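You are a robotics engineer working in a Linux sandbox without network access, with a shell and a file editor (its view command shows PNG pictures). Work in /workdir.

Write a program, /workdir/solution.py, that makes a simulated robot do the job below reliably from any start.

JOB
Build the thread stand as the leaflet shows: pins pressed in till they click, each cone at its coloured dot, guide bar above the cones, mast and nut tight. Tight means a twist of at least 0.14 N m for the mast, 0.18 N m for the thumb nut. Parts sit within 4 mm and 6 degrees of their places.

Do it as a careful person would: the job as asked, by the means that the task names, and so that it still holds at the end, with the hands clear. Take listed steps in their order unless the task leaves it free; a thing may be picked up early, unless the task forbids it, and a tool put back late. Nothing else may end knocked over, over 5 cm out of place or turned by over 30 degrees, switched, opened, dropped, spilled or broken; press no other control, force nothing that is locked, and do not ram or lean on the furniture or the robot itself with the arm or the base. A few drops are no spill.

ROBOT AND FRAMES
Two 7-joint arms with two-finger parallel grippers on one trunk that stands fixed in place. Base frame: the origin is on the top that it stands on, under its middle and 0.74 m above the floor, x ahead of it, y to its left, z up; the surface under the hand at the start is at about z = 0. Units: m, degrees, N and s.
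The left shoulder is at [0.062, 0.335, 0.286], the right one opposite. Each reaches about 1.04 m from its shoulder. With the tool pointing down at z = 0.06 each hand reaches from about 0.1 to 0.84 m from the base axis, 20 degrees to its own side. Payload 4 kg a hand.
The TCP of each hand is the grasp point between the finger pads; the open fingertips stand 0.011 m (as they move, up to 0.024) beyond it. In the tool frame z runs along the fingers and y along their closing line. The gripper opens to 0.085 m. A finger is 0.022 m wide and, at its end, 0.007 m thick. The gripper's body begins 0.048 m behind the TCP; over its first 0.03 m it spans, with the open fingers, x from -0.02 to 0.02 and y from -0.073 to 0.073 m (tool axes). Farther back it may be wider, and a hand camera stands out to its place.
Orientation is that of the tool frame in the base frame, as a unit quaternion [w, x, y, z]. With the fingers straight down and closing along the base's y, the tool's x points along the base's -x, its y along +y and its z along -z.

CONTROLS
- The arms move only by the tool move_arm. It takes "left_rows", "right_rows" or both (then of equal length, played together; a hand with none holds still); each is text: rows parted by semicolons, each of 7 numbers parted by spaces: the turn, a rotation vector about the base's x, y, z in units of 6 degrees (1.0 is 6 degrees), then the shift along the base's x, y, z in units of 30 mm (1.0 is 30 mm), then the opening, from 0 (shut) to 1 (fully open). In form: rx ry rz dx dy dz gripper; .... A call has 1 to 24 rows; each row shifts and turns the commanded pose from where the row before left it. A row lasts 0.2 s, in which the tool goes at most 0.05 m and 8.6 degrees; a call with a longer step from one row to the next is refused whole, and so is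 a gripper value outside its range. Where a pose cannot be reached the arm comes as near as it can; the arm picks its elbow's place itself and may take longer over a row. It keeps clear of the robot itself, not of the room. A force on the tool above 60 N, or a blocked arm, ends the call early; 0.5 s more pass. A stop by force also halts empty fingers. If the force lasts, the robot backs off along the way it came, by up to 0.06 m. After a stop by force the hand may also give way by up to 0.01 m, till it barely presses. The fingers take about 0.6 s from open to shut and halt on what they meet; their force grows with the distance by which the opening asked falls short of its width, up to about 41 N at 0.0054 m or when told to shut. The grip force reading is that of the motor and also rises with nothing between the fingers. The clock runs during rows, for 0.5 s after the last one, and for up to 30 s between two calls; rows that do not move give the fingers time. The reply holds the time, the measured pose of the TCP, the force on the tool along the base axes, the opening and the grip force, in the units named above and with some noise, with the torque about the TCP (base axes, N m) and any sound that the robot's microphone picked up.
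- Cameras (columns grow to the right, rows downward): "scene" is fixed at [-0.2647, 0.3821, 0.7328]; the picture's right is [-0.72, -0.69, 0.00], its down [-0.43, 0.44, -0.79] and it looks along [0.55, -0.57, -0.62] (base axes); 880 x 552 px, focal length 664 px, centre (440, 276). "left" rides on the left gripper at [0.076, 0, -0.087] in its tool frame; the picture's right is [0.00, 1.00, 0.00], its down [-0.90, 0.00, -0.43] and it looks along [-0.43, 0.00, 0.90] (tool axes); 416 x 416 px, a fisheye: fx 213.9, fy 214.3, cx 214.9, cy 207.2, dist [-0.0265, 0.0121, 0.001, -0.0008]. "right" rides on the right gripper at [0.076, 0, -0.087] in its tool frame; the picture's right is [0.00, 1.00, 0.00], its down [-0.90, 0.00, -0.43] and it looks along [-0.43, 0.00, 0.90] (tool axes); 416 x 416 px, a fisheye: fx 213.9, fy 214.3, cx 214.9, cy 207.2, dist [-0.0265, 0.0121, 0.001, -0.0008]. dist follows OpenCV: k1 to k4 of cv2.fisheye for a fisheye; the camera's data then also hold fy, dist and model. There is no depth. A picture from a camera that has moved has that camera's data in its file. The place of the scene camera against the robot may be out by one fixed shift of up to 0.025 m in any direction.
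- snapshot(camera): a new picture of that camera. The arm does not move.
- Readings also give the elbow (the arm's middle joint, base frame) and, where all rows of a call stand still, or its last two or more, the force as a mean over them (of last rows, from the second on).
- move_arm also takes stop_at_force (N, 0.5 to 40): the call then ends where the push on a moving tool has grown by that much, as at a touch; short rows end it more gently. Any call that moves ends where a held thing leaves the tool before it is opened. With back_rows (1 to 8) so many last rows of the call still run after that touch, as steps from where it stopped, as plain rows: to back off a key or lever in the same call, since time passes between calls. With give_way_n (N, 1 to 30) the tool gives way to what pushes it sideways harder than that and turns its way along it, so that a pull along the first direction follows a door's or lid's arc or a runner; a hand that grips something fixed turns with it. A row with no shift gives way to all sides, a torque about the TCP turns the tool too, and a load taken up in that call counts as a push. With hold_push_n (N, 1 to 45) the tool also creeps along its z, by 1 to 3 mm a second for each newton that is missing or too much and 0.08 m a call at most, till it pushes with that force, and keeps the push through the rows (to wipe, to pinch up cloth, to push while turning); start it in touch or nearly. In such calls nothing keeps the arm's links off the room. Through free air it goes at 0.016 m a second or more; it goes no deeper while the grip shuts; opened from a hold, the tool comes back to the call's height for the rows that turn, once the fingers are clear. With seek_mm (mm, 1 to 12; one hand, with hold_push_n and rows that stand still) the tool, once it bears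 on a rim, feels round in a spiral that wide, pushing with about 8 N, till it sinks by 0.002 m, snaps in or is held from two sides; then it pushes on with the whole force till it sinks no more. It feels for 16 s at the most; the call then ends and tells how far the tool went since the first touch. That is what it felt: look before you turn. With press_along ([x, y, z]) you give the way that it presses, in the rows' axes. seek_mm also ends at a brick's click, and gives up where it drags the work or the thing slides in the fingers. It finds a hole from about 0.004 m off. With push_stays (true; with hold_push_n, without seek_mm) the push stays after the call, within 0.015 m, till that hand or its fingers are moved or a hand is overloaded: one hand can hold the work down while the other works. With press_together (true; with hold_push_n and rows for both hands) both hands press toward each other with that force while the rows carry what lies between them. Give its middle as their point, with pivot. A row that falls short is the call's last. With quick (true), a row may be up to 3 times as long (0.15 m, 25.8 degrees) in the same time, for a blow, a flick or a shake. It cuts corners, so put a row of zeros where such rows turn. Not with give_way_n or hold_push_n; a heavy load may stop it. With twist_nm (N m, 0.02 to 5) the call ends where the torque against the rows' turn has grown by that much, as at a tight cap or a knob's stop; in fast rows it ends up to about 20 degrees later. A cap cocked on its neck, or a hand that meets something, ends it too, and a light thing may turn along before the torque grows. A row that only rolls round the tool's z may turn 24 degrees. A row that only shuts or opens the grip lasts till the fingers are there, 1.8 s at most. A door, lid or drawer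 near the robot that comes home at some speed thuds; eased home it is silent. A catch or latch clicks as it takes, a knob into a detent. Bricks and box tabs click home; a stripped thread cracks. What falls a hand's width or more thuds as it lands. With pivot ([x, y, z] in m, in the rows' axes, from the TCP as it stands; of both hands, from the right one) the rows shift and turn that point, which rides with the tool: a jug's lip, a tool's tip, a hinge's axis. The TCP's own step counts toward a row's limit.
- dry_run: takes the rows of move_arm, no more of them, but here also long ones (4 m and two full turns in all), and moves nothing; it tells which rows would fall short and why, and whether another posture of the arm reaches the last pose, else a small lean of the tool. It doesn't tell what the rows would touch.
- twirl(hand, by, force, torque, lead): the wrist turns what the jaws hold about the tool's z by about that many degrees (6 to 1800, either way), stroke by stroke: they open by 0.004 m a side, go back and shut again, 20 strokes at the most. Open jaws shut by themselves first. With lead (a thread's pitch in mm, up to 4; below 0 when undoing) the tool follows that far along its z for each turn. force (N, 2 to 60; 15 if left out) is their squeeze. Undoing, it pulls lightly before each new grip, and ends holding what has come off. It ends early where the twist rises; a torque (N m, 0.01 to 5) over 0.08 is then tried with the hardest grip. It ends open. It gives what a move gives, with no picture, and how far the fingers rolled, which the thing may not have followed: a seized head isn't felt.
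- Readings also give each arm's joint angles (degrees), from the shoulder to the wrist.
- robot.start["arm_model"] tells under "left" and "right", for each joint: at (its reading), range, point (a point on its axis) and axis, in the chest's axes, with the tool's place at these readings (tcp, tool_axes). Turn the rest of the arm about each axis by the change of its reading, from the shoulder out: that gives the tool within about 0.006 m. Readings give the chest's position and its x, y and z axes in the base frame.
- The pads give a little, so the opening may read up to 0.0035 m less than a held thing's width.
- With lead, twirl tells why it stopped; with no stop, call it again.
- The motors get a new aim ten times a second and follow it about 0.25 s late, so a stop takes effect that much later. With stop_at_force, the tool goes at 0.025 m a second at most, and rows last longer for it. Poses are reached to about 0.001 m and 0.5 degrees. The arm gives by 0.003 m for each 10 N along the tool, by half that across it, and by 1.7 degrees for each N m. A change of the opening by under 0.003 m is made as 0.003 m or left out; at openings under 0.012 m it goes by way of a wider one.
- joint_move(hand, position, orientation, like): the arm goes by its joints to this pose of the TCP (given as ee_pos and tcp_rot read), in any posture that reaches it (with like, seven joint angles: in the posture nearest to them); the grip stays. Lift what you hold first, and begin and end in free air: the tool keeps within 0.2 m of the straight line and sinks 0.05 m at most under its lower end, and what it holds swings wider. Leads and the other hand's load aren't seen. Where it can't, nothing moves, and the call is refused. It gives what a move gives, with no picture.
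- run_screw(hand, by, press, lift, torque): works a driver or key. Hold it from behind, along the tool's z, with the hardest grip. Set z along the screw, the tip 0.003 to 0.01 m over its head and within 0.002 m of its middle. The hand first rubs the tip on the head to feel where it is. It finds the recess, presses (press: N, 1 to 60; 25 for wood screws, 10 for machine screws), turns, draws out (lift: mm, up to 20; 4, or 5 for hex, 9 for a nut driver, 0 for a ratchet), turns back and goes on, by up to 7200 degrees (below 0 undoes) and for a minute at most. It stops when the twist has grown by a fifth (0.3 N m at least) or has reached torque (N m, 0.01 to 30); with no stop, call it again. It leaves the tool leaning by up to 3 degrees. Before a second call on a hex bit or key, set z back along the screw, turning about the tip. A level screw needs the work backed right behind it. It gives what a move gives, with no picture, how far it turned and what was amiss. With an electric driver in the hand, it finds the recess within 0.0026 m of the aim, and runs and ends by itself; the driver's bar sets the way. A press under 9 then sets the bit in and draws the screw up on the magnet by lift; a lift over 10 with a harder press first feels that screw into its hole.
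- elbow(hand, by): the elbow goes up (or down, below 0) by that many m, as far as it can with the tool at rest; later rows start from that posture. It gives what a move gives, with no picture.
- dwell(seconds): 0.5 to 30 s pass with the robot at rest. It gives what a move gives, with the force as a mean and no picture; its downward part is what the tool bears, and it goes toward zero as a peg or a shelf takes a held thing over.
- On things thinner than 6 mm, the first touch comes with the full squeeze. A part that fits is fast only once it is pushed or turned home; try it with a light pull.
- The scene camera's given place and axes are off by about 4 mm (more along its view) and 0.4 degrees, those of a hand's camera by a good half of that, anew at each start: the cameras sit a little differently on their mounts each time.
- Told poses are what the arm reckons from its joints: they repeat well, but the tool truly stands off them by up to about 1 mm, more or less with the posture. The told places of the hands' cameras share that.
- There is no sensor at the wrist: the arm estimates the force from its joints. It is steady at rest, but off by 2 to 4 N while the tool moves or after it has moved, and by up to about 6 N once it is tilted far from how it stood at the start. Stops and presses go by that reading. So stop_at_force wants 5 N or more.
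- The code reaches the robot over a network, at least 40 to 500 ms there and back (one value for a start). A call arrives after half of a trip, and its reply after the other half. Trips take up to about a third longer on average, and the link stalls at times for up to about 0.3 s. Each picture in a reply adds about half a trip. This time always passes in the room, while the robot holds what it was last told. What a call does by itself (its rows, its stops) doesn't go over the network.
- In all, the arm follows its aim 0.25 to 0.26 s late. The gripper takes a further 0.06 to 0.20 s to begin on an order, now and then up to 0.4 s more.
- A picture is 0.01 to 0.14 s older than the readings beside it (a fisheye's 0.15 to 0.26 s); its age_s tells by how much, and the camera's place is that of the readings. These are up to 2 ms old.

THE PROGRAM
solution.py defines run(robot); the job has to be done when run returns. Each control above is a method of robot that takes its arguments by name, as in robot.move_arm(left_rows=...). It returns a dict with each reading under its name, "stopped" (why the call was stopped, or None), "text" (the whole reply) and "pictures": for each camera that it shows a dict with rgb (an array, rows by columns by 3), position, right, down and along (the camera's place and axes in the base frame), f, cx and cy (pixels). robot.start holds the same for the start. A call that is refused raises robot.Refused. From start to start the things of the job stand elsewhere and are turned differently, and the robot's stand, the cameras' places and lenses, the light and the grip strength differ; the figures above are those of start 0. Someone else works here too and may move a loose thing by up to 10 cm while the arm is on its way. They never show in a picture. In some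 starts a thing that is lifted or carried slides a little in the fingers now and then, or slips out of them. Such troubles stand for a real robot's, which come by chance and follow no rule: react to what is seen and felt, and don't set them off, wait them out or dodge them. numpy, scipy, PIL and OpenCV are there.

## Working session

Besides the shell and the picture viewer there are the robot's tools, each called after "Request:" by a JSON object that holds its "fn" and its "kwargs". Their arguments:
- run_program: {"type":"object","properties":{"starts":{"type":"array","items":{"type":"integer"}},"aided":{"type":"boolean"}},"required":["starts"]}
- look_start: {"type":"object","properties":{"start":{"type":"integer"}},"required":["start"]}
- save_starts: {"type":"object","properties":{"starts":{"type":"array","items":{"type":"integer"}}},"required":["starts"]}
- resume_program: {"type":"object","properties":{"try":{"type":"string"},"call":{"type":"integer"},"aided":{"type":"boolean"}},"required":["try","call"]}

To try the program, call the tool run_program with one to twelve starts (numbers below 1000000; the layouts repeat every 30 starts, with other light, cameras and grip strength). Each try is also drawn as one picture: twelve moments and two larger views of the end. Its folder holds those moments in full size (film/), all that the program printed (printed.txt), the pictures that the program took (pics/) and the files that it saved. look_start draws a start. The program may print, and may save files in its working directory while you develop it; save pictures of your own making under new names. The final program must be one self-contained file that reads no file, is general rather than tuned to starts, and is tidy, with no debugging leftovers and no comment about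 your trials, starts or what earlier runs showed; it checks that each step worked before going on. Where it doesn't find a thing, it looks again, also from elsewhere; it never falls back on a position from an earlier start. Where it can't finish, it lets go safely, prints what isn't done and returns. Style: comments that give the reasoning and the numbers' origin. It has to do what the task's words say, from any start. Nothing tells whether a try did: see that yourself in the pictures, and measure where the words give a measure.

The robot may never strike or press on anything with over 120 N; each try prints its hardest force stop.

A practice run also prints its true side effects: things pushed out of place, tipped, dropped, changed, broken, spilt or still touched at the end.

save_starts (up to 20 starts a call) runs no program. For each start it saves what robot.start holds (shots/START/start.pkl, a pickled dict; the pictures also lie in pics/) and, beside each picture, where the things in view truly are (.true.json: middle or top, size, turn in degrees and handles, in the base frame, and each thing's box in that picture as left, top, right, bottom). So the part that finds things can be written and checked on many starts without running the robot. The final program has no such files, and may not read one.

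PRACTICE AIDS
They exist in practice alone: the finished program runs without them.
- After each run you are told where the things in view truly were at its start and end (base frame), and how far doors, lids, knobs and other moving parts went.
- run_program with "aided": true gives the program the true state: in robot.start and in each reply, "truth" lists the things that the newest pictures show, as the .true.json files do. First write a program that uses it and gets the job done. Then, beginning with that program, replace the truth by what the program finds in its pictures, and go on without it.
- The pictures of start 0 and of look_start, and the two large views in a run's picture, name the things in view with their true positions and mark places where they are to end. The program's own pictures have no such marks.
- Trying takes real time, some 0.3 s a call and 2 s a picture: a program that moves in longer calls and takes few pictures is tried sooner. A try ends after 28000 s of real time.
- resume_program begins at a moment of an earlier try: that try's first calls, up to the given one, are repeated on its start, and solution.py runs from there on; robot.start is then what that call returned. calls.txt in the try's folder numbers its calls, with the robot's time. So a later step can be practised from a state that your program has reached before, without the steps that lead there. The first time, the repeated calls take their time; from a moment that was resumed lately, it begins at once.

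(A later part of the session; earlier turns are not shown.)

```bash
cd /workdir && cat src/e_arm.py src/f_plan.py
```

```text
# ---------------------------------------------------------------- one arm

ROW_SHIFT, ROW_TURN = 0.03, 6.0      # the units of move_arm's rows
MOST_ROWS = 24
PARKED = np.array([0, -10, 0, 55, 0, 80, 0.0])   # whole forearm and hand above 0.7 m


class Dropped(Trouble):
    """The held part left the fingers."""


class Arm:
    """Keeps one arm's readings and its commanded pose, from which move_arm's rows count."""

    def __init__(self, robot, name):
        self.robot, self.name = robot, name
        self.camera = Camera()
        self.heard = False    # whether a click has sounded since this was last cleared
        self.held = None      # the part in the fingers, in the tool's frame
        self.read(robot.start if name + '_ee_pos' in robot.start else robot.dwell(seconds=0.5))
        self.opening = min(self.width, FULL_OPENING)
        self.aim_here()
        self.ceiling = self.tcp[2]      # the top of the column that it works in

    def read(self, reply):
        w, x, y, z = reply[self.name + '_tcp_rot']
        self.tool = Rotation.from_quat([x, y, z, w]).as_matrix()
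        self.tcp = np.array(reply[self.name + '_ee_pos'], float)
        self.joints = np.array(reply[self.name + '_joint angles'], float)
        self.force = np.array(reply[self.name + '_wrist_force'], float)
        self.width = reply[self.name + '_width']
        self.stopped, self.text = reply.get('stopped') or '', reply.get('text', '')

    def aim_here(self):
        self.aim, self.aim_tool = self.tcp.copy(), self.tool.copy()

    def call(self, control, **arguments):
        self.read(getattr(self.robot, control)(**arguments))
        self.heard |= bool(re.search(r'heard:.*(snap|click)', self.text))
        if self.stopped:
            self.aim_here()
        if 'left the tool' in self.stopped:
            self.held = None
            raise Dropped('the part slipped out of the fingers')

    def row(self, shift=(0, 0, 0), rotation=(0, 0, 0)):
        numbers = [*np.divide(rotation, ROW_TURN), *np.divide(shift, ROW_SHIFT),
                   self.opening / FULL_OPENING]
        return ' '.join(f'{number:.5f}' for number in numbers)

    def rows_to(self, tcp, tool, step):
        rotation = Rotation.from_matrix(tool @ self.aim_tool.T).as_rotvec(degrees=True)
        count = int(max(1, np.ceil(norm(tcp - self.aim) / step), np.ceil(norm(rotation) / 8)))
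        return [self.row((tcp - self.aim) / count, rotation / count)] * count

    def play(self, rows, **options):
        self.call('move_arm', **{self.name + '_rows': ';'.join(rows)}, **options)

    def glide(self, tcp, tool=None, step=0.04, **options):
        """Moves in a straight line. False where a touch ended the move early."""
        tcp = np.array(tcp, float)
        tool = self.aim_tool if tool is None else tool
        rows = self.rows_to(tcp, tool, step)
        for first in range(0, len(rows), MOST_ROWS):
            self.play(rows[first:first + MOST_ROWS], **options)
            if self.stopped:
                return False
        self.aim, self.aim_tool = tcp, tool
        return True

    def go(self, tcp, tool=None, step=0.04):
        """A straight move through free air that has to arrive."""
        force = self.force
        for _ in range(3):
            if not self.glide(tcp, tool, step):
                raise Trouble(f'the {self.name} arm was stopped: {self.stopped}')
            if norm(self.tcp - tcp) < 0.003:
                return
            if norm(self.force) > max(norm(force), 10):
                break
            # After a press the commanded pose lies deeper than the hand: start again from here.
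            tool = self.aim_tool
            self.aim_here()
        raise Trouble(f'the {self.name} arm does not reach {np.round(tcp, 3)}')

    def feel_down(self, depth, step=0.0025):
        """Goes down by depth, or till it touches something. True where it touched.

        The force reading wanders by up to 4 N, so 6 N count as a touch. A stop comes 0.25 s late:
        at 2.5 mm a row that adds 3 mm of the arm's give, or 10 N.
        """
        return not self.glide(self.aim - depth * UP, step=step, stop_at_force=6)

    @property
    def load(self):
        return self.held.carried(self.tcp, self.tool)

    def can_go(self, tcp, tool=None):
        rows = self.rows_to(np.array(tcp), self.aim_tool if tool is None else tool, 0.04)
        return 'fall short' not in self.robot.dry_run(**{self.name + '_rows': ';'.join(rows)})['text']

    def set_opening(self, opening):
        self.opening = float(np.clip(opening, 0, FULL_OPENING))
        self.play([self.row()])

    def swing(self, joints, tcp=None, tool=None, splits=2):
        """Goes by the joints to that posture; a swing that is refused is made in two halves."""
        if tcp is None:
            tcp, tool = forward(self.name, joints)[2:]
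        x, y, z, w = Rotation.from_matrix(tool).as_quat()
        try:
            self.call('joint_move', hand=self.name, position=tcp.tolist(),
                      orientation=[w, x, y, z], like=np.round(joints, 1).tolist())
        except self.robot.Refused as refusal:
            if not splits:
                raise Trouble(f'the {self.name} arm cannot swing there: {refusal}') from None
            self.swing((self.joints + joints) / 2, splits=splits - 1)
            self.swing(joints, tcp, tool, splits - 1)
        if self.stopped:
            raise Trouble(f'the {self.name} arm was stopped: {self.stopped}')
        self.aim, self.aim_tool = tcp.copy(), tool

    def look(self):
        """A picture at rest: it is up to 0.26 s old, so the arm first stands still for longer."""
        self.call('dwell', seconds=0.5)
        picture = self.robot.snapshot(camera=self.name)['pictures'][self.name]
        _v = View(self.camera, picture, self.tcp, self.tool, self.width); _v.k = len(_pics) - 1; return _v  # dev
        return View(self.camera, picture, self.tcp, self.tool, self.width)
# ---------------------------------------------------------------- planning

YAWS = np.arange(0, 360, 6.0)
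SWIVELS = np.array([0, -15, 15, -30, 30, -50, 50.0])
TRAVEL_HEIGHT = 0.22      # fingertips and loads travel above the finished stand's 0.194 m
FINGER_ROOM = 0.005       # between each open finger and its part; more would meet the mast
LOOK_HEIGHT = 0.06        # from this far above its pin, a held cone no longer hides the pin's top
PIN_SLIDE = 0.008         # a pin may slide this far in the fingers while it is pressed
TABLE = box([0.3, 0, -0.5], (2, 2, 0.5))


@dataclass
class Room:
    """Obstacles: those whose place is known, and those that are placed on the safe side."""
    firm: list
    vague: list


def grasps(kind):
    """The ways to hold a part, the best first: a cost, the tool's lean, the part in the tool's frame.

    The fingertips' lower corners come to kind.low. The bar may also be held off its middle.
    """
    for offset in (0, 0.026, -0.026) if kind is BAR else (0,):
        for rank, tilt in enumerate(kind.tilts):
            lean = np.radians(tilt)
            to_tips = (kind.mid - kind.low - FINGER_HALF_WIDTH * abs(np.sin(lean))) / np.cos(lean)
            frame = tool_frame(0, tilt).T
            foot = (fingertip(kind.width) - to_tips) * UP - frame @ [offset, 0, kind.mid]
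            yield rank * (16 if kind is PIN else 6) + 800 * abs(offset), tilt, Part(kind, foot, frame)


def open_hand(kind):
    return hand_balls(kind.width + 2 * FINGER_ROOM, kind.width)


def crowding(gap, least, enough):
    """A cost that is 0 for a gap that is enough, 100 for the least one, and infinite below that."""
    return np.where(gap < least, np.inf, 100 * np.clip((enough - gap) / (enough - least), 0, 1) ** 2)


def hand_cost(balls, tcps, tools, room):
    centres = placed(balls, tcps, tools)
    return (crowding(clearance(centres, balls[:, 3], room.firm), 0.0, 0.02)
            + crowding(clearance(centres, balls[:, 3], room.vague), -0.01, 0.02))


def link_gap(hand, joints, balls, room):
    """How far the links stay from the room, and the hand from its own upper arm."""
    elbow, _, tcp, tool = forward(hand, joints)
    upper = (elbow - shoulder(hand))[..., None, :]
    balls = balls[balls[:, 3] > 0.015]
    offsets = placed(balls, tcp, tool) - shoulder(hand)
    along = np.clip((offsets * upper).sum(-1, keepdims=True) / UPPER_ARM ** 2, 0.2, 1)
    own = (norm(offsets - along * upper) - balls[:, 3] - 0.045).min(-1)
    return np.minimum(own, clearance(*link_balls(hand, joints), [TABLE, *room.firm, *room.vague]))


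@dataclass
class Column:
    """A posture in which an arm goes straight down from the top to its work, and up again."""
    hand: str
    top: np.ndarray
    tool: np.ndarray
    joints: np.ndarray
    cost: float


def columns(hand, tcps, tools, rises, balls, room, extra_cost=0.0):
    """All workable columns over these poses of the TCP; rises are the least and the wanted height."""
    least, wanted = rises[0], max(rises)
    heights = np.union1d(np.linspace(0, least, 2 + int(least / 0.025)),
                         np.linspace(least, wanted, 2 + int((wanted - least) / 0.04)))
    path = tcps[:, None] + heights[:, None] * UP
    cost = hand_cost(balls, path, tools[:, None], room)
    extra_cost = np.broadcast_to(extra_cost, len(tcps))
    workable = np.flatnonzero(cost[:, heights <= least].max(1) + extra_cost < np.inf)
    pose, swivel, flip = (grid.ravel() for grid in np.meshgrid(workable, SWIVELS, [0, 1]))
    joints = inverse(hand, path[pose], tools[pose, None], swivel[:, None], flip[:, None])
    # A jump between neighbouring heights is a joint that would have to pass its end or a singularity.
    jump = np.abs(np.diff(joints, axis=1, prepend=joints[:, :1])).max(-1) > 25
    cost = (cost[pose] + crowding(joint_margin(joints), 3, 20) + crowding(np.abs(joints[..., 5]), 8, 25)
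            + np.where(jump, np.inf, 0))
    kept = np.flatnonzero(cost[:, heights <= least].max(1) < np.inf)
    if len(kept):
        cost[kept] += crowding(link_gap(hand, joints[kept], balls, room), 0.0, 0.05)
    # A column costs as much as its worst height, and more the lower it ends.
    cost = np.maximum.accumulate(cost, 1) + np.where(heights < least, np.inf, 500 * (wanted - heights))
    top = cost.argmin(1)
    cost = cost.min(1) + extra_cost[pose] + 0.8 * abs(swivel) + 15 * flip
    return [Column(hand, path[pose[i], top[i]], tools[pose[i]], joints[i, top[i]], cost[i])
            for i in np.flatnonzero(cost < np.inf)]


def pick_columns(hand, part, tilt, held, room):
    tools = tool_frame(part.yaw + np.array([0, 180]) if part.kind is BAR else YAWS, tilt)
    rises = (0.09, TRAVEL_HEIGHT - part.foot[2])
    return columns(hand, part.foot - tools @ held.foot, tools, rises, open_hand(part.kind), room)


def place_columns(hand, target, tilt, held, room):
    """The fingers open only at the bottom; on the way up they close again, to pass the mast."""
    kind = target.kind
    tools = tool_frame(target.yaw + (np.array([0, 180]) if kind is BAR else YAWS), tilt)
    tcps = target.foot - tools @ held.foot - (PIN_SLIDE if kind is PIN else 0) * UP
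    opened = tcps[:, None] + np.linspace(0, kind.above, 3)[:, None] * UP
    opening_cost = 0.5 * hand_cost(open_hand(kind), opened, tools[:, None], room).max(1)
    rises = (kind.entry + LOOK_HEIGHT - kind.home, TRAVEL_HEIGHT - kind.home)
    return columns(hand, tcps, tools, rises, hand_balls(kind.width), room, opening_cost)


def twirl_columns(hand, target, stroke, room):
    """Upright columns from which the open hand can roll clockwise by stroke degrees."""
    kind, held = target.kind, next(grasps(target.kind))[2]
    tools = tool_frame(YAWS)
    tcps = target.foot - tools @ held.foot
    around = hand_cost(hand_balls(kind.width + 0.012, kind.width), tcps, tools, room)
    swept = np.max([np.roll(around, turned) for turned in range(int(stroke / (YAWS[1] - YAWS[0])) + 3)], 0)
    found = columns(hand, tcps, tools, (0.05, TRAVEL_HEIGHT - kind.home - kind.low), open_hand(kind), room, swept)
    # Tightening turns the last joint toward its end on the arm's own side: it starts well short of that.
    return [column for column in found if -135 < SIDE[hand] * column.joints[6] < max(-60, 130 - stroke)]


def swing_cost(start, end):
    """The joints move together at about 20 degrees a second: 2 for each second."""
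    return 0.1 * np.abs(start - end).max(-1)


def route(hand, start, goal, balls, room):
    """Postures by which the arm swings to the goal with these balls, the hand and its load, kept clear."""
    solids = [TABLE, *room.firm, *room.vague]

    def gaps(joints):
        hand_gap = clearance(placed(balls, *forward(hand, joints)[2:]), balls[:, 3], solids)
        return np.minimum(hand_gap, link_gap(hand, joints, balls, room))

    def clear(first, last):
        return gaps(np.linspace(first, last, 3 + int(np.abs(first - last).max() / 4))).min() > needed

    # 25 mm covers the error of the arm's model; an end that is tighter than that has to be accepted.
    needed = min(0.025, gaps(np.array([start, goal])).min() - 0.004)
    if clear(start, goal):
        return [goal]
    random = np.random.default_rng(0)
    for shares in ((0.5,), (0.15, 0.85)):
        for spread in (8, 15, 30):
            for _ in range(40):
                vias = [np.clip(start + share * (goal - start) + random.normal(0, spread, 7),
                                JOINT_LOW + 8, JOINT_HIGH - 8) for share in shares]
                stops = [start, *vias, goal]
                if gaps(np.array(vias)).min() > needed and all(map(clear, stops, stops[1:])):
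                    return stops[1:]
    raise Trouble(f'the {hand} arm finds no clear way')
```

```bash
cd /workdir && cat src/g_job.py src/z_dev.py; cat lg.py ov.py crop.py dv.py
```

```text
# ---------------------------------------------------------------- the job

# Where each camera looks from (x, y, and the tool's yaw), 0.4 m above the table. The far views
# have the steel parts against the wood; the near ones see both sides of the post and the pedestals.
VIEWPOINTS = {'right': ((0.2, -0.55, 105), (0.42, -0.5, 150), (0.46, -0.24, 180), (0.16, -0.14, 0)),
              'left': ((0.16, 0.14, 0), (0.46, 0.0, 180), (0.46, 0.24, 180), (0.28, 0.38, -120))}
VIEW_HEIGHT = 0.4
LEFT_WALL = box([0, 0.62, 1], (2, 0.1, 1))
# Where a part does not go on, it is tried 1.5 and 3 mm around: the chamfers take up about 1 mm.
SEARCH = [np.zeros(3)] + [radius * turn('z', angle)[:, 0] for radius, count in ((0.0015, 6), (0.003, 12))
                          for angle in np.arange(count) * 360 / count]
TORQUE = {MAST: 0.3, NUT: 0.24}
THREAD_LEAD = 1.0      # mm, an M6 thread


class Job:
    def __init__(self, robot):
        self.arms = {hand: Arm(robot, hand) for hand in ('right', 'left')}
        self.base = self.leaflet = None
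        self.steps, self.done = [], []       # done: the steps whose parts are on the base
        self.loose, self.holders = [], []
        self.surveys = 0

    # ------------------------------------------------------------ the room

    def stand(self, but_at=None):
        """The solids of the parts that are on the base, except those at one place."""
        return [solid for step in self.done if step.along != but_at for solid in step.part(self.base).solids()]

    def room(self, hand, picking=None, placing=None):
        """What this hand has to avoid while the other is parked, apart from what it works on."""
        firm = trunk_solids() + arm_solids('left' if hand == 'right' else 'right', PARKED)
        if self.leaflet is None:
            # Before anything is known, all of the table counts as covered to the mast's height.
            return Room(firm, [box([0.3, 0, 0.09], (2, 2, 0.1)), box([0.79, 0, 1], (0.1, 2, 1)), LEFT_WALL])
        sheet, vague = furniture(self.leaflet)
        firm += [sheet, *self.holders] + [solid for part in self.loose if part is not picking
                                          for solid in part.solids()]
        firm += self.stand(placing.along) if placing else self.stand() + self.base.solids()
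        return Room(firm, vague + [LEFT_WALL])

    # ------------------------------------------------------------ moving about

    def swing_to(self, arm, joints, tcp=None, tool=None):
        balls = hand_balls(arm.width)
        if arm.held:
            balls = np.concatenate([balls, arm.held.balls()])
        for via in route(arm.name, arm.joints, joints, balls, self.room(arm.name))[:-1]:
            arm.swing(via)
        arm.swing(joints, tcp, tool)

    def park(self, arm):
        if np.abs(arm.joints - PARKED)[:6].max() > 5:
            self.swing_to(arm, np.append(PARKED[:6], np.clip(arm.joints[6], -160, 160)))

    def enter(self, column, opening=None):
        """Parks the other arm and brings this one to the column's top."""
        for hand, arm in self.arms.items():
            if hand != column.hand:
                self.park(arm)
        arm = self.arms[column.hand]
        if opening is not None and abs(opening - arm.opening) > 0.002:
            arm.set_opening(opening)
        self.swing_to(arm, column.joints, column.top, column.tool)
        arm.ceiling = column.top[2]
        return arm

    def nearest(self, found):
        """The best of these columns, counting the way to it."""
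        if not found:
            raise Trouble('no arm has room for that')
        return min(found, key=self.entry_cost)

    def entry_cost(self, column):
        return column.cost + swing_cost(self.arms[column.hand].joints, column.joints)

    def withdraw(self, arm, step=0.04):
        """Goes back up the column that the arm is in."""
        if arm.aim[2] < arm.ceiling - 0.001:
            arm.go([*arm.aim[:2], arm.ceiling], step=step)

    # ------------------------------------------------------------ looking

    def look_from(self, arm, place, yaw):
        turned = np.arange(-90, 91, 15)
        tools = tool_frame(yaw + turned)
        found = columns(arm.name, place - tools @ CAMERA_IN_TOOL, tools, (0, 0), hand_balls(FULL_OPENING),
                        self.room(arm.name), 0.6 * abs(turned))
        return [self.enter(self.nearest(found), FULL_OPENING).look()] if found else []

    def look_around(self):
        """Views of the whole table, from other places each time."""
        offset = (0.03 if self.surveys else 0) * turn('z', 137.5 * self.surveys)[:, 0]
        self.surveys += 1
        views = []
        for hand, arm in self.arms.items():
            arm.robot.tag = 'survey'  # dev
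            own = [view for x, y, yaw in VIEWPOINTS[hand]
                   for view in self.look_from(arm, offset + [x, y, VIEW_HEIGHT], yaw)]
            if arm.camera.wood is None:
                arm.camera.learn_wood(own)
            views += own
        return views

    def roll_views(self, arm):
        """Two stations above the base, at each of which the camera rolls round the shut fingers.

        Nothing tall stands on the base's middle line yet, and the camera passes above the mast.
        """
        spots = [self.base.at(along) for along in np.linspace(-0.12, 0.12, 9)]
        spot = min(spots, key=lambda spot: abs(norm((spot - shoulder(arm.name))[:2]) - 0.42)
                   + 0.3 * norm(spot - self.base.middle))
        outward = spot - shoulder(arm.name)
        yaws = np.degrees(np.arctan2(outward[1], outward[0])) + np.array([50, 137, 223, 310])
        room = Room(self.room(arm.name).firm, [LEFT_WALL])
        stations = []
        for height in (0.27, 0.14):
            tcp = spot + height * UP
            ends = [columns(arm.name, tcp[None], tool_frame(yaws[[i]]), (0, 0), hand_balls(0), room) for i in range(4)]
            poses = [min(found, key=lambda column: column.cost) for found in ends if found]
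            poses.sort(key=lambda column: column.joints[6] * -np.sign(arm.joints[6]))
            arm.robot.tag = f'cal{height}'  # dev
            stations.append([])
            for column in poses:
                if not stations[0]:
                    self.enter(column, 0)
                else:
                    arm.go(tcp)
                    arm.swing(column.joints, tcp, column.tool)
                stations[-1].append(arm.look())
        self.withdraw(arm)
        return stations

    def get_bearings(self):
        """Finds the base, calibrates both cameras on it, and reads which colour goes where."""
        views = self.look_around()
        _quiet[0] = True  # dev
        self.base = find_base(views)
        if self.base is None:
            raise Trouble('the base is not in view')
        close = []
        for arm in reversed(self.arms.values()):
            stations = self.roll_views(arm)
            close += itertools.chain(*stations)
            own = [[view] for view in views if view.camera is arm.camera]
            self.base = calibrate(arm.camera, stations + own, self.base)
        colours = read_dots(close, self.base)
        dbg('dots', colours)  # dev
        order = sorted(SOCKETS, key=abs)
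        self.steps = ([Step(MAST)] + [Step(kind, along) for kind in (PIN, SEAT) for along in order]
                      + [Step(CONE, along, colours[SOCKETS.index(along)]) for along in order]
                      + [Step(CAP, along) for along in order] + [Step(BAR), Step(NUT)])
        self.take_stock(views)
        _quiet[0] = False  # dev

    def take_stock(self, views):
        """Finds the leaflet and all parts that are still loose."""
        table = TableMap(views)
        self.leaflet = self.leaflet or find_leaflet(table)
        if self.leaflet is None:
            raise Trouble('the leaflet is not in view')
        wanted = Counter(step.colour or step.kind for step in self.steps if step not in self.done)
        edge, frame = self.leaflet[0], turn('z', self.leaflet[1])
        taken = trunk_solids() + self.base.solids() + [box(edge + frame @ [0.1, 0, 0], (0.1, LEAFLET_HALF, 0.1), frame)]
        self.loose = find_parts(table, wanted, taken)
        self.loose = dev_pins(self, self.loose)  # dev
        self.holders = self.holders or holders(self.loose)
        dbg('loose', [(p.kind.name, p.colour, p.foot[:2].round(4).tolist()) for p in self.loose])  # dev

    def resurvey(self):
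        views = self.look_around()
        _quiet[0] = True  # dev
        self.track_base(views)
        self.take_stock(views)
        _quiet[0] = False  # dev

    def track_base(self, views):
        """Follows the base, which shifts a little as parts go on, and which someone may move."""
        base, score = fit_base(views, self.base, 0.004, self.stand())
        dbg('base fit', score, (base.middle - self.base.middle)[:2] * 1000, base.yaw - self.base.yaw)  # dev
        if score < 0.15:
            raise Trouble('the base is not where it was')
        self.base = base

    # ------------------------------------------------------------ fetching a part

    def plan_fetch(self, step):
        """The loose part, the grasp and the column that suit this step best."""
        parts = [part for part in self.loose if part.kind is step.kind and part.colour == step.colour]
        if not parts:
            raise Trouble(f'no loose {step.kind.name} is in view')
        best = (np.inf, None, None, None)
        for (grasp_cost, tilt, held), hand in itertools.product(grasps(step.kind), HANDS):
            if grasp_cost > best[0]:
                continue
            places = place_columns(hand, step.part(self.base), tilt, held, self.room(hand, placing=step))
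            if not places:
                continue
            ends, costs = np.array([place.joints for place in places]), np.array([place.cost for place in places])
            for part in parts if grasp_cost + costs.min() < best[0] else ():
                for pick in pick_columns(hand, part, tilt, held, self.room(hand, picking=part)):
                    cost = grasp_cost + self.entry_cost(pick) + (costs + swing_cost(ends, pick.joints)).min()
                    if cost < best[0]:
                        best = (cost, part, held, pick)
        if best[1] is None:
            raise Trouble(f'no arm can take the {step.kind.name} to its place')
        dbg('plan', best[0], best[3].hand, best[3].cost, best[1].foot)  # dev
        return best[1:]

    def pick(self, part, held, column):
        """Looks closely at the part, grips it, measures how it sits in the fingers, and lifts it."""
        kind, tool = part.kind, column.tool
        arm = self.enter(column, kind.width + 2 * FINGER_ROOM)
        grip = part.foot - tool @ held.foot
        if not arm.can_go(grip):
            raise Trouble(f'the {arm.name} arm does not reach the {kind.name}')
        hover = (kind.above + 0.016) * UP
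        arm.go(grip + hover)
        arm.robot.tag = 'hover ' + kind.name  # dev
        seen, score = fit_part([arm.look()], part, 0.008)
        dbg('hover', kind.name, score, (seen.foot - part.foot)[:2] * 1000, seen.yaw - part.yaw)  # dev
        if score < 0.15:
            raise Trouble(f'the {kind.name} is no longer where it was')
        tool = turn('z', seen.yaw - part.yaw) @ tool
        grip = seen.foot - tool @ held.foot
        arm.go(grip + hover, tool)
        if arm.feel_down(hover[2], step=0.004):
            raise Trouble(f'the fingers met something on the way to the {kind.name}')
        arm.set_opening(0)
        if abs(arm.width - kind.width) > 0.004:
            raise Trouble(f'the fingers did not close on the {kind.name}')
        # The pads centre the part between them and turn it parallel to them; the rest stays as it stood.
        frame = tool_frame(0, np.degrees(np.arcsin(arm.tool[2, 0]))).T
        middle = (seen.at(kind.mid * UP) - arm.tcp) @ arm.tool * [1, 0, 1]
        arm.held = Part(kind, middle - kind.mid * frame[:, 2], frame, part.colour)
        arm.robot.tag = 'grip ' + kind.name  # dev
        gripped, score = fit_part([arm.look()], arm.load, 0.003)
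        dbg('grip', kind.name, score, arm.width, (gripped.foot - arm.load.foot) @ arm.tool * 1000)  # dev
        self.loose.remove(part)
        arm.go(arm.aim + 0.03 * UP, step=0.008)
        self.withdraw(arm, step=0.02)

    # ------------------------------------------------------------ setting it on

    def align(self, arm, foot):
        """Brings the held part's foot to that point, by the measured pose."""
        for _ in range(3):
            error = foot - arm.load.foot
            if norm(error[:2]) < 0.0003 and abs(error[2]) < 0.001:
                break
            arm.go(arm.aim + error, step=0.02)

    def set_on(self, arm, step):
        """Takes the held part to its place and lowers it till it bears."""
        kind, target = step.kind, step.part(self.base)
        tilt = np.degrees(np.arcsin(arm.held.frame[0, 2]))
        self.enter(self.nearest(place_columns(arm.name, target, tilt, arm.held, self.room(arm.name, placing=step))))
        if not arm.can_go(arm.aim + target.foot - arm.load.foot):
            raise Trouble(f'the {arm.name} arm does not reach the place of the {step}')
        arm.go(arm.aim + self.base.at(step.along, 0, kind.entry + LOOK_HEIGHT) - arm.load.foot, step=0.02)
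        arm.robot.tag = 'over ' + kind.name  # dev
        view = arm.look()
        self.track_base([view])
        dev_over(self, arm, step, view)  # dev
        for offset in SEARCH:
            self.align(arm, self.base.at(step.along, 0, kind.entry + 0.005) + offset)
            if offset is SEARCH[0]: arm.robot.tag = 'near ' + kind.name; arm.look()  # dev
            touched = arm.feel_down(arm.load.foot[2] - kind.rest + 0.006)
            dbg('set', str(step), offset * 1000, touched, arm.load.foot - self.base.at(step.along), arm.force)  # dev
            if arm.load.foot[2] < min(kind.rest + 0.004, (kind.entry + kind.rest) / 2):
                return
            arm.go(arm.aim + (kind.entry + 0.005 - arm.load.foot[2]) * UP, step=0.008)
        raise Trouble(f'the {step} does not go on')

    def let_go(self, arm):
        """Opens, and rises with the fingers closed in again so that they pass the mast."""
        kind = arm.held.kind
        arm.held = None
        arm.set_opening(kind.width + 2 * FINGER_ROOM)
        arm.go(arm.aim + kind.above * UP, step=0.01)
        arm.set_opening(max(kind.width, 0.014))
        self.withdraw(arm)

    def press_gripped(self, arm):
        """Presses the held pin down in steps of 2 mm, or 7 N. True once it has clicked."""
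        deepest = arm.tcp[2] - (PIN.rest - PIN.home) - PIN_SLIDE
        for _ in range(10):
            arm.glide(arm.aim - 0.002 * UP)
            dbg('press', arm.load.foot[2], arm.force, arm.heard)  # dev
            if arm.heard or arm.tcp[2] < deepest:
                break
        return arm.heard

    def bring(self, step):
        part, held, column = self.plan_fetch(step)
        arm = self.arms[column.hand]
        self.pick(part, held, column)
        arm.heard = False
        self.set_on(arm, step)
        if step.kind is PIN and not arm.heard:
            self.press_gripped(arm)
        self.done.append(step)
        self.let_go(arm)
        arm.robot.tag = 'done ' + step.kind.name  # dev
        view = arm.look()
        seen, score = fit_part([view], step.part(self.base), 0.004)
        dbg('done', str(step), score, (seen.foot - step.part(self.base).foot)[:2] * 1000)  # dev

    # ------------------------------------------------------------ screwing

    def tighten(self, step):
        """Twirls the mast or the nut till the twist has reached its torque."""
        kind = step.kind
        for stroke in (720, 130, 70):
            found = [column for hand in HANDS for column in
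                     twirl_columns(hand, step.part(self.base), stroke, self.room(hand, placing=step))]
            if found:
                break
        column = self.nearest(found)
        dbg('twirl', stroke, column.hand, column.cost)  # dev
        arm = self.enter(column, kind.width + 2 * FINGER_ROOM)
        held, height, rolled = next(grasps(kind))[2], kind.rest, 0
        while rolled < 4000:
            arm.go(self.base.at(0, 0, height + kind.above + 0.004) - column.tool @ held.foot)
            arm.robot.tag = 'twirl ' + kind.name  # dev
            self.track_base([arm.look()])
            arm.go(self.base.at(0, 0, height + kind.above + 0.004) - column.tool @ held.foot)
            start, posture = (arm.aim.copy(), arm.aim_tool), arm.joints
            if arm.feel_down(kind.above + 0.004, step=0.004):
                raise Trouble(f'the fingers met something on the way to the {kind.name}')
            arm.call('twirl', hand=arm.name, by=stroke, force=15, torque=TORQUE[kind], lead=THREAD_LEAD)
            arm.aim_here()
            arm.opening = arm.width
            stopped = arm.stopped
            turned = float(re.search(r'fingers rolled: (-?[\d.]+)', arm.text)[1])
            rolled += turned
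            height = max(kind.home, kind.rest - rolled / 360 * THREAD_LEAD / 1000)
            arm.go(start[0])
            if stopped:
                break
            arm.swing(posture, *start)
        dbg('rolled', kind.name, rolled, stopped)  # dev
        self.withdraw(arm)
        if 'rose to the torque' not in stopped:
            raise Trouble(f'the {kind.name} does not get tight')

    def build(self):
        self.get_bearings()
        for step in self.steps:
            dbg('=====', str(step))  # dev
            self.bring(step)
            if step.kind in TORQUE:
                self.tighten(step)
        for arm in self.arms.values():
            self.park(arm)


def run(robot):
    robot = Recorder(robot)  # dev
    job = Job(robot)
    _ctx.append(lambda: dev_ctx(job))  # dev
    try:
        job.build()
    except Trouble as trouble:
        dbg(traceback.format_exc())  # dev
        print(trouble)
import pickle, time, traceback
_log = open('log.txt', 'w', buffering=1)
_pics = []; _ctx = []
def dbg(*a):
    _log.write(' '.join(str(np.round(x, 4)) if isinstance(x, (np.ndarray, float)) else str(x) for x in a) + '\n')
class Recorder:
    def __init__(s, robot):
        s._r = robot; s.start = robot.start; s.Refused = robot.Refused; s.n = 0; s.last = robot.start; s.truth = robot.start.get('truth'); s.tag = ''; s.t0 = time.time()
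    def __getattr__(s, name):
        f = getattr(s._r, name)
        def call(**kw):
            s.n += 1
            show = {k: (f"{v.count(';') + 1}x[{v.split(';')[0]}]" if k.endswith('rows') else np.round(v, 4).tolist() if isinstance(v, list) else v) for k, v in kw.items()}
            try: r = f(**kw)
            except s.Refused as e:
                dbg(f'  #{s.n} {name} {show} REFUSED {e}'); raise
            if name == 'snapshot':
                c = kw['camera']; p = dict(r['pictures'][c]); k = len(_pics); _pics.append(1)
                rec = dict(pic=p, hand=c, read={a: b for a, b in s.last.items() if a.startswith(('left', 'right', 'clock'))}, truth=r.get('truth'), tag=s.tag, call=s.n, ctx=pickle.dumps(_ctx[0]()) if _ctx else None)
                s.truth = r.get('truth')
                pickle.dump(rec, open(f'p{k:03d}.pkl', 'wb')); dbg(f'  #{s.n} snap p{k:03d} {c} {s.tag} real={time.time() - s.t0:.0f}')
            elif name == 'dry_run': dbg(f'  #{s.n} dry {show} {r["text"][:200]}')
            else:
                s.last = r
                h = kw.get('hand') or ('left' if 'left_rows' in kw else 'right' if 'right_rows' in kw else None)
                if h:
                    extra = [l for l in r['text'].split('\n') if l and not l.startswith(('left_', 'right_', 'chest', 'clock', 'left joints', 'right joints', 'stopped in', 'truth'))]
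                    dbg(f'  #{s.n} {name} {show} | t={r["clock"]} p={r[h + "_ee_pos"]} F={r[h + "_wrist_force"]} w={r[h + "_width"]} g={r[h + "_gripper_force"]} J={r[h + "_joint angles"]} stop={r["stopped"]} {extra}'.replace("'", ''))
            return r
        return call
_notes = []
_quiet = [False]
def note(views, models, middle, found, best, solids):
    if _quiet[0]: return
    for v, e in list(zip(views, models))[:1]:
        pts = (e[:, :, 0] - middle) @ turn('z', found[2]).T + middle + found * [1, 1, 0]
        vis = v.shows(e[:, :, 0]) & ~hidden_by(v, e, solids)
        _notes.append(dict(k=getattr(v, 'k', -1), px=v.project(pts)[vis], found=found, score=best))
    pickle.dump(_notes, open('notes.pkl', 'wb'))
def dev_pins(job, loose):
    t = [t for t in job.arms['left'].robot.start.get('truth', []) if t['name'] == 'spool pin']
    if not t or job.done: return loose
    c = np.array(t[0]['centre']); d = turn('z', t[0]['yaw'])[:, 1]; d = d * -np.sign(d[1])
    return [p for p in loose if p.kind is not PIN] + [Part(PIN, np.array([c[0], c[1], PIN_FOOT]) + .05 * i * d) for i in range(4)]
def dev_ctx(job):
    P = lambda p: p and (p.kind.name, p.foot, p.frame, p.colour)
    return dict(base=job.base and (job.base.middle, job.base.yaw), done=[(s.kind.name, s.along, s.colour) for s in job.done], loose=[P(p) for p in job.loose],
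                held={h: P(a.held) for h, a in job.arms.items()}, mount={h: a.camera.mount for h, a in job.arms.items()}, wood={h: a.camera.wood for h, a in job.arms.items()}, leaflet=job.leaflet)
def dev_over(job, arm, step, view):
    seen, score = fit_part([view], arm.load, 0.004)
    dbg('held', step.kind.name, score, (seen.foot - arm.load.foot) @ arm.tool * 1000)
    under = [s for s in job.done if s.along == step.along and s.kind in (PIN, MAST)]
    if under:
        p = under[0].part(job.base); seen, score = fit_part([view], p, 0.003, arm.load.solids() + job.stand())
        dbg('under', p.kind.name, score, (seen.foot - p.foot) @ arm.tool * 1000)
import sys,re
# usage: lg.py RUN [from_call to_call]  -> events only, or calls in a range
run=sys.argv[1]; L=open(f'runs/{run}/log.txt').read().split('\n')
if len(sys.argv)==2 or '-v' in sys.argv:
    out='';n=''
    for l in L:
        m=re.match(r'  #(\d+)',l)
        if m:
            n=m[1]
            if ('stop=' in l and 'stop=None' not in l and 'force on the tool changed' not in l and 'rose to the torque' not in l) or 'REFUSED' in l: out+=f' |#{n} '+l.split('stop=')[-1][:70]
            continue
        if l.startswith(('  ','Traceback','calib','press')) and '-v' not in sys.argv: continue
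        if l.startswith(('   peak','   next','loose','cone ','seat ','cap ','nut ','mast ','pin ')) or not l: continue
        l=re.sub(r'(\d\.\d{2})\d{3,}',r'\1',l); l=re.sub(r'-?\d+\.\d{3,}',lambda m:m[0] if abs(float(m[0]))<.25 and ('set' in l or 'press' in l) else f'{float(m[0]):.2f}',l); l=re.sub(' +',' ',l).replace('[ ','[').replace(' ]',']')
        out+=(f'\n#{n} ' if l.startswith('=====') else ' | ')+l
    print(out)
else:
    a,b=map(int,sys.argv[2:4]); on=False
    for l in L:
        m=re.match(r'  #(\d+)',l)
        if m: on=a<=int(m[1])<=b
        if on:
            l=re.sub(r'(\d\.\d\d)\d{3}\b',r'\1',l).replace('0.00 0.00 0.00 ','').replace('-0.00','0').replace('move_arm ','').replace('_rows','')
            l=re.sub(r'position.*like','like',l); l=re.sub(r'(-?\d+)\.\d(?=[,\]])',lambda m:m[0],l)
            print(l[:330])
import sys,pickle,glob,numpy as np,cv2,re
from mont import mont
from dv import rec
# ov.py size cols TAGREGEX RUN... : crops round the first fit of each picture with that tag; raw and overlay
half,cols,pat=int(sys.argv[1]),int(sys.argv[2]),sys.argv[3]; ims=[];lab=[]
which=0
if ':' in pat: pat,which=pat.split(':'); which=int(which)
for run in sys.argv[4:]:
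    run='runs/'+run; N=pickle.load(open(run+'/notes.pkl','rb')); by={}
    for n in N: by.setdefault(n['k'],[]).append(n)
    for k,ns in by.items():
        r=rec(run,k)
        if not re.search(pat,r['tag']) or len(ns)<=which: continue
        n=ns[which]; 
        if not len(n['px']): continue
        c=(n['px'].max(0)+n['px'].min(0))/2; sc=300/(2*half)
        M=np.array([[sc,0,150-sc*c[0]],[0,sc,150-sc*c[1]]])
        im=cv2.warpAffine(r['pic']['rgb'],M,(300,300),flags=cv2.INTER_CUBIC)
        im=np.clip(im*(200/np.percentile(im,95)),0,255).astype(np.uint8)
        for p in n['px']: cv2.circle(im,tuple(np.round((M[:,:2]@p+M[:,2])*8).astype(int)),6,(0,255,0),-1,cv2.LINE_AA,3)
        ims.append(im); lab.append(f"{run[10:]} p{k} {r['tag']} {n['score']:.2f}")
mont(ims[:cols*4],cols,'v/a.png',lab)
import sys,numpy as np,cv2
from mont import mont
from dv import rec
# crop.py RUN x0 y0 x1 y1 scale cols k...
run='runs/'+sys.argv[1]; x0,y0,x1,y1=map(int,sys.argv[2:6]); sc=float(sys.argv[6]); cols=int(sys.argv[7]); ks=list(map(int,sys.argv[8:]))
rs=[rec(run,k) for k in ks]
mont([cv2.resize(r['pic']['rgb'][y0:y1,x0:x1],None,fx=sc,fy=sc,interpolation=cv2.INTER_CUBIC) for r in rs],cols,'v/a.png',[f"{k} {r['tag']}" for k,r in zip(ks,rs)])
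import pickle,glob,sys,os,numpy as np,cv2
from mont import mont
def recs(run): return [pickle.load(open(f,'rb')) for f in sorted(glob.glob(f'{run}/p[0-9][0-9][0-9].pkl'))]
def rec(run,k): return pickle.load(open(f'{run}/p{k:03d}.pkl','rb'))
def lib(*mods):
    g={}; exec(compile(''.join(open(f'/workdir/src/{m}.py').read()+'\n\n' for m in mods),'lib','exec'),g); g.setdefault('dbg',lambda *a:None); return g
def view(g,r,cam=None):
    h=r['hand']; w,x,y,z=r['read'][h+'_tcp_rot']; own=cam is None; cam=cam or g['Camera']()
    v=g['View'](cam,r['pic'],np.array(r['read'][h+'_ee_pos']),g['Rotation'].from_quat([x,y,z,w]).as_matrix(),r['read'][h+'_width']); v.tag=r['tag']; v.hand=h; v.truth=r['truth']
    if own: cam.learn_wood([v])
    return v
def run_views(g,run):
    cams={h:g['Camera']() for h in ('left','right')}; V=[view(g,r,cams[r['hand']]) for r in recs(run)]
    for h,c in cams.items():
        px=[v for v in V if v.hand==h and v.tag=='survey']
        if px: c.learn_wood(px)
    return V,cams
PAL={'wood':(190,140,80),'white':(255,255,255),'grey':(130,130,130),'black':(0,0,0),'purple':(160,0,200),'red':(255,0,0),'yellow':(255,255,0),'green':(0,200,0),'blue':(0,60,255)}
def classes(v): return (sum(v.colours[k][...,None]*np.array(c) for k,c in PAL.items())*np.where(v.free_depth>1,1,.35)[...,None]).astype(np.uint8)
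def shot_views(g,s):
    d=pickle.load(open(f'/workdir/shots/{s}/start.pkl','rb')); out=[]
    for h in ('left','right'):
        out.append(view(g,dict(pic=d['pictures'][h],hand=h,read=d,tag=f'{s}{h[0]}',truth=None)))
    return out
def truth(s):
    import json; th={}
    for c in ['scene','left','right']:
        for t in json.load(open(f'/workdir/shots/{s%30}/pics/000_{c}.true.json'))['things']: th[(t['name'],tuple(t['centre']))]=t
    o={}
    for t in th.values(): o.setdefault(t['name'],[]).append(t)
    return o
SHOTS=sorted(int(s) for s in os.listdir('/workdir/shots'))
if __name__=='__main__':
    run,sc,cols=sys.argv[1],float(sys.argv[2]),int(sys.argv[3]); ks=[int(a) for a in sys.argv[4:]]
    rs=[rec(run,k) for k in ks]
    mont([cv2.resize(r['pic']['rgb'],None,fx=sc,fy=sc,interpolation=cv2.INTER_CUBIC) for r in rs],cols,'v/a.png',[f"{k} {r['tag']}" for k,r in zip(ks,rs)])
```

View /workdir/start0/pics/000_scene.png

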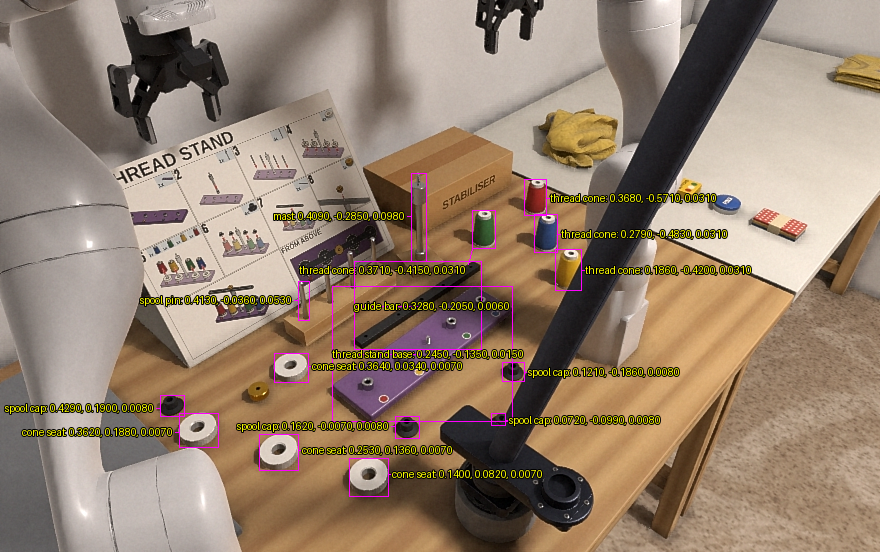

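```bash
cd /workdir && ls runs | tr '\n' ' '; ls runs/016_start0 | head -80 | tr '\n' ' '; python3 lg.py 016_start0; python3 lg.py 016_start4
```

```text
003_start0 004_start0 005_start0 006_start0 007_start0 008_start0 009_start0 010_start0 012_start1 012_start2 012_start22 013_start4 014_start4 015_start22 015_start4 016_start0 016_start1 016_start22 016_start4 calls.txt film film.png log.txt notes.pkl p000.pkl p001.pkl p002.pkl p003.pkl p004.pkl p005.pkl p006.pkl p007.pkl p008.pkl p009.pkl p010.pkl p011.pkl p012.pkl p013.pkl p014.pkl p015.pkl p016.pkl p017.pkl p018.pkl p019.pkl p020.pkl p021.pkl p022.pkl p023.pkl p024.pkl p025.pkl p026.pkl p027.pkl p028.pkl p029.pkl p030.pkl p031.pkl p032.pkl p033.pkl p034.pkl p035.pkl p036.pkl p037.pkl p038.pkl p039.pkl p040.pkl p041.pkl p042.pkl p043.pkl p044.pkl p045.pkl p046.pkl p047.pkl p048.pkl p049.pkl pics printed.txt solution.py  | base 0.83 [0.25 -0.14 0.] 90.0 | dots ('red', 'yellow', 'green', 'blue') | leaflet 0.61 [0.47 -0.08 0.] 0.0 | bar 0.79 [0.33 -0.21 0.] 89.0
#93 ===== mast | plan 14.65 right 0.0 [0.41 -0.28 0.01] | hover mast 0.31 [-0.47 0.24] 0.0 | grip mast 0.37 0.02 [-0.10 0.16 -0.00] | base fit 0.39 [-0.35 0.] 0.0 | held mast 0.33 [-4.93e-01 9.66e-01 -5.00e-04] | set mast [0. 0. 0.] True [-0.0014 0.0003 0.0205] [-1.9 -1.9 0.2] | done mast 0.31 [0. -1.31] | twirl 720 right 5.85 | base fit 0.41 [0. 0.] 0.0 | base fit 0.41 [0.17 -0.17] 0.0 | base fit 0.42 [0.16 0.] -0.06 | rolled mast 1442.0 the twist at the wrist rose to the torque asked for
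#149 ===== pin at socket 2 | plan 29.96 left 2.42 [0.41 -0.04 0.01] | hover pin 0.36 [1.20 -1.20] 0.0 | grip pin 0.44 0.01 [0.03 0.11 0.01] | base fit 0.49 [0. -0.58] -0.05 | held pin 0.47 [-0.43 -0.95 -0.09] | set pin at socket 2 [0. 0. 0.] True [0.0002 -0.001 0.0209] [0.2 0.4 -0.8] | done pin at socket 2 0.28 [0.15 -0.61]
#185 ===== pin at socket 3 | plan 36.67 left 7.02 [0.41 -0.09 0.01] | hover pin 0.49 [0.08 -0.78] 0.0 | grip pin 0.67 0.01 [-1.03 -0.32 -0.00] | base fit 0.46 [-0.55 -0.14] 0.10 | held pin 0.31 [6.06e-01 -4.58e-01 -5.00e-04] | set pin at socket 3 [0. 0. 0.] True [-0. -0.0008 0.0211] [0.5 0.4 1.3] | done pin at socket 3 0.39 [-0.30 -0.59]
#220 ===== pin at socket 1 | plan 7.09 right 0.47 [0.42 -0.14 0.01] | hover pin 0.32 [0. 0.87] 0.0 | grip pin 0.33 0.01 [-2.63 -0.09 -0.01] | base fit 0.38 [0.66 0.49] 0.0 | held pin 0.31 [-2.71 -0.51 -0.01] | set pin at socket 1 [0. 0. 0.] True [-0.0002 0.0002 0.0257] [-2.1 0.4 0.3] | set pin at socket 1 [1.5 0. 0.] True [0.0009 0.0007 0.0261] [-2.6 -0.3 0.6] | set pin at socket 1 [0.75 1.30 0.] True [0.0001 0.0011 0.0262] [-1. -1.4 1.6] | set pin at socket 1 [-0.75 1.30 0.] True [-0.0004 0.001 0.026] [-1.7 -1.5 -1.] | set pin at socket 1 [-1.5 0. 0.] True [-0.0014 0.001 0.0209] [-0.5 -0.6 -0.2] | done pin at socket 1 0.27 [0.45 -0.30]
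#275 ===== pin at socket 4 | plan 30.23 left 14.31 [0.42 -0.19 0.01] | hover pin 0.42 [0.78 -0.78] 0.0 | grip pin 0.57 0.01 [-1.45e+00 3.92e-02 1.40e-03] | base fit 0.39 [-0.31 -0.31] 0.06 | held pin 0.34 [-2.14 -0.18 0.] | <run_path>.Trouble: the left arm does not reach [0.24 -0.26 0.12]
 | base 0.78 [0.25 0.11 0.] 107.0 | dots ('red', 'yellow', 'green', 'blue') | leaflet 0.65 [0.52 0.18 0.] 0.0 | bar 0.82 [0.39 0.07 0.] 94.5
#93 ===== mast | plan 8.54 right 1.72 [0.47 -0.04 0.01] | hover mast 0.35 [-1.02 -1.17] 0.0 | grip mast 0.37 0.02 [-4.97e-02 9.28e-01 -1.00e-04] | base fit 0.43 [0.17 0.] 0.06 | held mast 0.38 [-0.11 -0.51 -0.00] | set mast [0. 0. 0.] True [-0.0008 0.0003 0.02] [1.2 -0.3 0.7] | done mast 0.29 [-1.46 0.] | twirl 720 right 0.66 | base fit 0.44 [-0.33 0.17] -0.12 | base fit 0.45 [0.16 -0.16] 0.0 | rolled mast 1401.0 the twist at the wrist rose to the torque asked for
#141 ===== pin at socket 2 | plan 18.40 left 1.96 [0.47 0.15 0.01] | hover pin 0.35 [-0.16 0.55] 0.0 | grip pin 0.36 0.01 [-0.94 -0.13 -0.00] | base fit 0.48 [0.14 0.69] 0.15 | held pin 0.4 [-4.37e-01 -2.38e-01 -2.00e-04] | set pin at socket 2 [0. 0. 0.] True [-0.0001 0.0003 0.0207] [1.4 -1.3 -1.9] | done pin at socket 2 0.35 [1.05 5.24]
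#175 ===== pin at socket 3 | plan 32.43 right 7.14 [0.45 0.05 0.01] | hover pin 0.40 [-0.39 -0.94] 0.0 | grip pin 0.36 0.01 [-2.56 -0.31 0.00] | base fit 0.47 [-0.28 -0.56] -0.15 | held pin 0.36 [-0.41 -0.06 0.00] | set pin at socket 3 [0. 0. 0.] True [0.0006 -0.0002 0.0212] [0.7 -1.3 -2.1] | done pin at socket 3 0.33 [4.65 -3.75]
#211 ===== pin at socket 1 | plan 8.75 left 1.57 [0.48 0.20 0.01] | hover pin 0.36 [0.08 1.02] 0.0 | grip pin 0.35 0.01 [-1.39 -0.06 -0.01] | base fit 0.43 [0.31 0.79] 0.17 | held pin 0.63 [-1.77 -0.30 -0.01] | set pin at socket 1 [0. 0. 0.] True [0.0004 -0.0003 0.0215] [-0.1 -2. 2.8] | done pin at socket 1 0.48 [-0.75 0.15]
#245 ===== pin at socket 4 | plan 24.08 right 8.21 [0.46 0.10 0.01] | hover pin 0.38 [0.86 7.73] 0.0 | grip pin 0.37 0.01 [1.36 0.06 0.00] | base fit 0.42 [-0.42 -0.71] -0.20 | held pin 0.37 [6.13 -0.11 -0.02] | set pin at socket 4 [0. 0. 0.] True [-0.0001 -0.0001 0.0281] [0.2 -2.1 -0.8] | set pin at socket 4 [1.5 0. 0.] True [0.0013 -0. 0.028] [0.8 0.4 -2.] | set pin at socket 4 [0.75 1.30 0.] True [0.0007 0.0012 0.0279] [-1.2 -1.4 -0.6] | set pin at socket 4 [-0.75 1.30 0.] True [-0.0005 0.0012 0.028] [-0.4 -0.1 -0.3] | set pin at socket 4 [-1.5 0. 0.] True [-0.0015 0.0006 0.0282] [1.1 -0.1 -0.7] | set pin at socket 4 [-0.75 -1.30 0.] True [-0.0003 -0.0007 0.0279] [-0.1 -1.5 1.] | set pin at socket 4 [0.75 -1.30 0.] True [0.0001 -0.0015 0.0277] [-0.6 -0.6 0.5] | set pin at socket 4 [3. 0. 0.] True [0.0036 0.001 0.0278] [0.6 -0.6 -0.9] | set pin at socket 4 [2.60 1.5 0.] True [0.0026 0.0015 0.0278] [1. -0.4 -1.7] | set pin at socket 4 [1.5 2.60 0.] True [0.0021 0.0024 0.0278] [0.1 -1.5 0.] | set pin at socket 4 [0. 3. 0.] True [-0.0004 0.003 0.0279] [-1.5 -2.2 -0.3] | set pin at socket 4 [-1.5 2.60 0.] True [-0.002 0.0032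 0.0281] [-0.5 0.3 0.3] | set pin at socket 4 [-2.60 1.5 0.] True [-0.0028 0.0022 0.0279] [-1.4 -1. -0.6] | set pin at socket 4 [-3. 0. 0.] True [-0.0027 0.0004 0.0278] [-1.7 -1.3 1.1] | set pin at socket 4 [-2.60 -1.5 0.] True [-0.0026 -0.0009 0.0277] [-0.3 -2.1 0.1] | set pin at socket 4 [-1.5 -2.60 0.] True [-0.0013 -0.0021 0.028] [-0.6 -2.4 -0.8] | set pin at socket 4 [-0. -3. 0.] True [0.0006 -0.003 0.0269] [0.4 -2.2 -0.9] | set pin at socket 4 [1.5 -2.60 0.] True [0.002 -0.002 0.027] [0.1 0.1 0.] | set pin at socket 4 [2.60 -1.5 0.] False [0.0024 -0.0017 0.0159] [0.3 -0.9 -0.3] | done pin at socket 4 0.21 [4.04 -5.24]
#356 ===== seat at socket 2 | plan 102.19 left 19.88 [0.31 0.32 0.] | hover seat 0.54 [0. 0.16] 0.0 | grip seat 0.51 0.05 [0.71 -0.34 0.51] | base fit 0.33 [0.33 0.99] 0.06 | held seat 0.32 [0.24 -0.67 0.17] | under pin 0.0 [-4.02 1.42 -2.89] | set seat at socket 2 [0. 0. 0.] True [0.0001 -0.0001 0.0159] [2.4 -1.3 3.2] | done seat at socket 2 0.70 [0. 0.86]
#388 ===== seat at socket 3 | plan 115.25 right 3.81 [0.31 0.41 0.] | hover seat 0.64 [0.74 -0.16] 0.0 | grip seat 0.52 0.05 [0.30 -0.39 0.21] | base fit 0.33 [-0.66 -0.82] 0.18 | held seat 0.27 [1.08 -0.15 0.79] | under pin 0.0 [-3.20 3.31 -2.33] | set seat at socket 3 [0. 0. 0.] True [0.0001 -0.0005 0.0163] [-3.3 -0.1 -1.6] | done seat at socket 3 0.65 [0.69 0.17]
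#421 ===== seat at socket 1 | plan 37.42 right 8.23 [0.23 0.41 0.] | hover seat 0.51 [0.41 -1.23] 0.0 | grip seat 0.41 0.05 [0.34 0.41 0.25] | base fit 0.32 [-0.35 -0.35] -0.12 | held seat 0.52 [0.35 -1.07 0.26] | under pin 0.0 [-0.69 -5.07 -0.50] | set seat at socket 1 [0. 0. 0.] True [0.0002 0.0001 0.0263] [0.3 -0.3 -2.7] | set seat at socket 1 [1.5 0. 0.] True [0.0019 -0.0007 0.0163] [-0.7 -1.9 -0.7] | done seat at socket 1 0.74 [1.38 -0.34]
#459 ===== seat at socket 4 | plan 80.04 right 10.52 [0.18 0.33 0.] | hover seat 0.75 [-0.16 1.88] 0.0 | grip seat 0.67 0.05 [0.79 -0.48 0.58] | base fit 0.27 [2.96 2.44] -1.80 | held seat 0.58 [1.18 -0.67 0.86] | under pin 0.0 [3.19 -3.31 2.33] | set seat at socket 4 [0. 0. 0.] True [0. -0.0002 0.0279] [1.7 -1.3 -0.6] | set seat at socket 4 [1.5 0. 0.] True [0.0011 -0.0004 0.0279] [3. -1.5 -1.2] | set seat at socket 4 [0.75 1.30 0.] True [0.0009 0.0016 0.0281] [1.7 -2.1 -0.1] | set seat at socket 4 [-0.75 1.30 0.] True [-0.001 0.0005 0.028] [1.3 -2.9 0.4] | set seat at socket 4 [-1.5 0. 0.] True [-0.002 -0. 0.028] [0.9 -1.7 0.8] | set seat at socket 4 [-0.75 -1.30 0.] True [-0.0001 -0.0009 0.0279] [0.3 -1.8 0.] | set seat at socket 4 [0.75 -1.30 0.] True [0.0008 -0.0017 0.0281] [1.8 -1.2 0.1] | set seat at socket 4 [3. 0. 0.] True [0.0029 -0.0004 0.028] [0. -1.6 1.8] | set seat at socket 4 [2.60 1.5 0.] True [0.0029 0.0015 0.028] [3.1 -1.8 2.1] | set seat at socket 4 [1.5 2.60 0.] True [0.0013 0.0026 0.0281] [1.7 -1.9 -1.] | set seat at socket 4 [0. 3. 0.] True [0.0002 0.0035 0.0279] [0.7 -2. -0.2] | set seat at socket 4 [-1.5 2.60 0.] True [-0.0011 0.0029 0.0279] [1. -1.4 0.3] | set seat at socket 4 [-2.60 1.5 0.] True [-0.0028 0.0019 0.028] [0.9 -1.3 -0.2] | set seat at socket 4 [-3. 0. 0.] True [-0.0035 -0.0011 0.0281] [2.9 -0.2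 0.9] | set seat at socket 4 [-2.60 -1.5 0.] True [-0.0035 -0.0019 0.0274] [1.3 -3.2 -0.1] | set seat at socket 4 [-1.5 -2.60 0.] True [-0.0017 -0.003 0.0278] [2.1 -1.9 0.4] | set seat at socket 4 [-0. -3. 0.] True [-0.0002 -0.0027 0.028] [2.3 -2.5 2.] | set seat at socket 4 [1.5 -2.60 0.] True [0.0012 -0.0031 0.0279] [2.5 -2.5 2.6] | set seat at socket 4 [2.60 -1.5 0.] True [0.0023 -0.0017 0.0281] [1.2 -0.3 1.5] | <run_path>.Trouble: the seat at socket 4 does not go on
```

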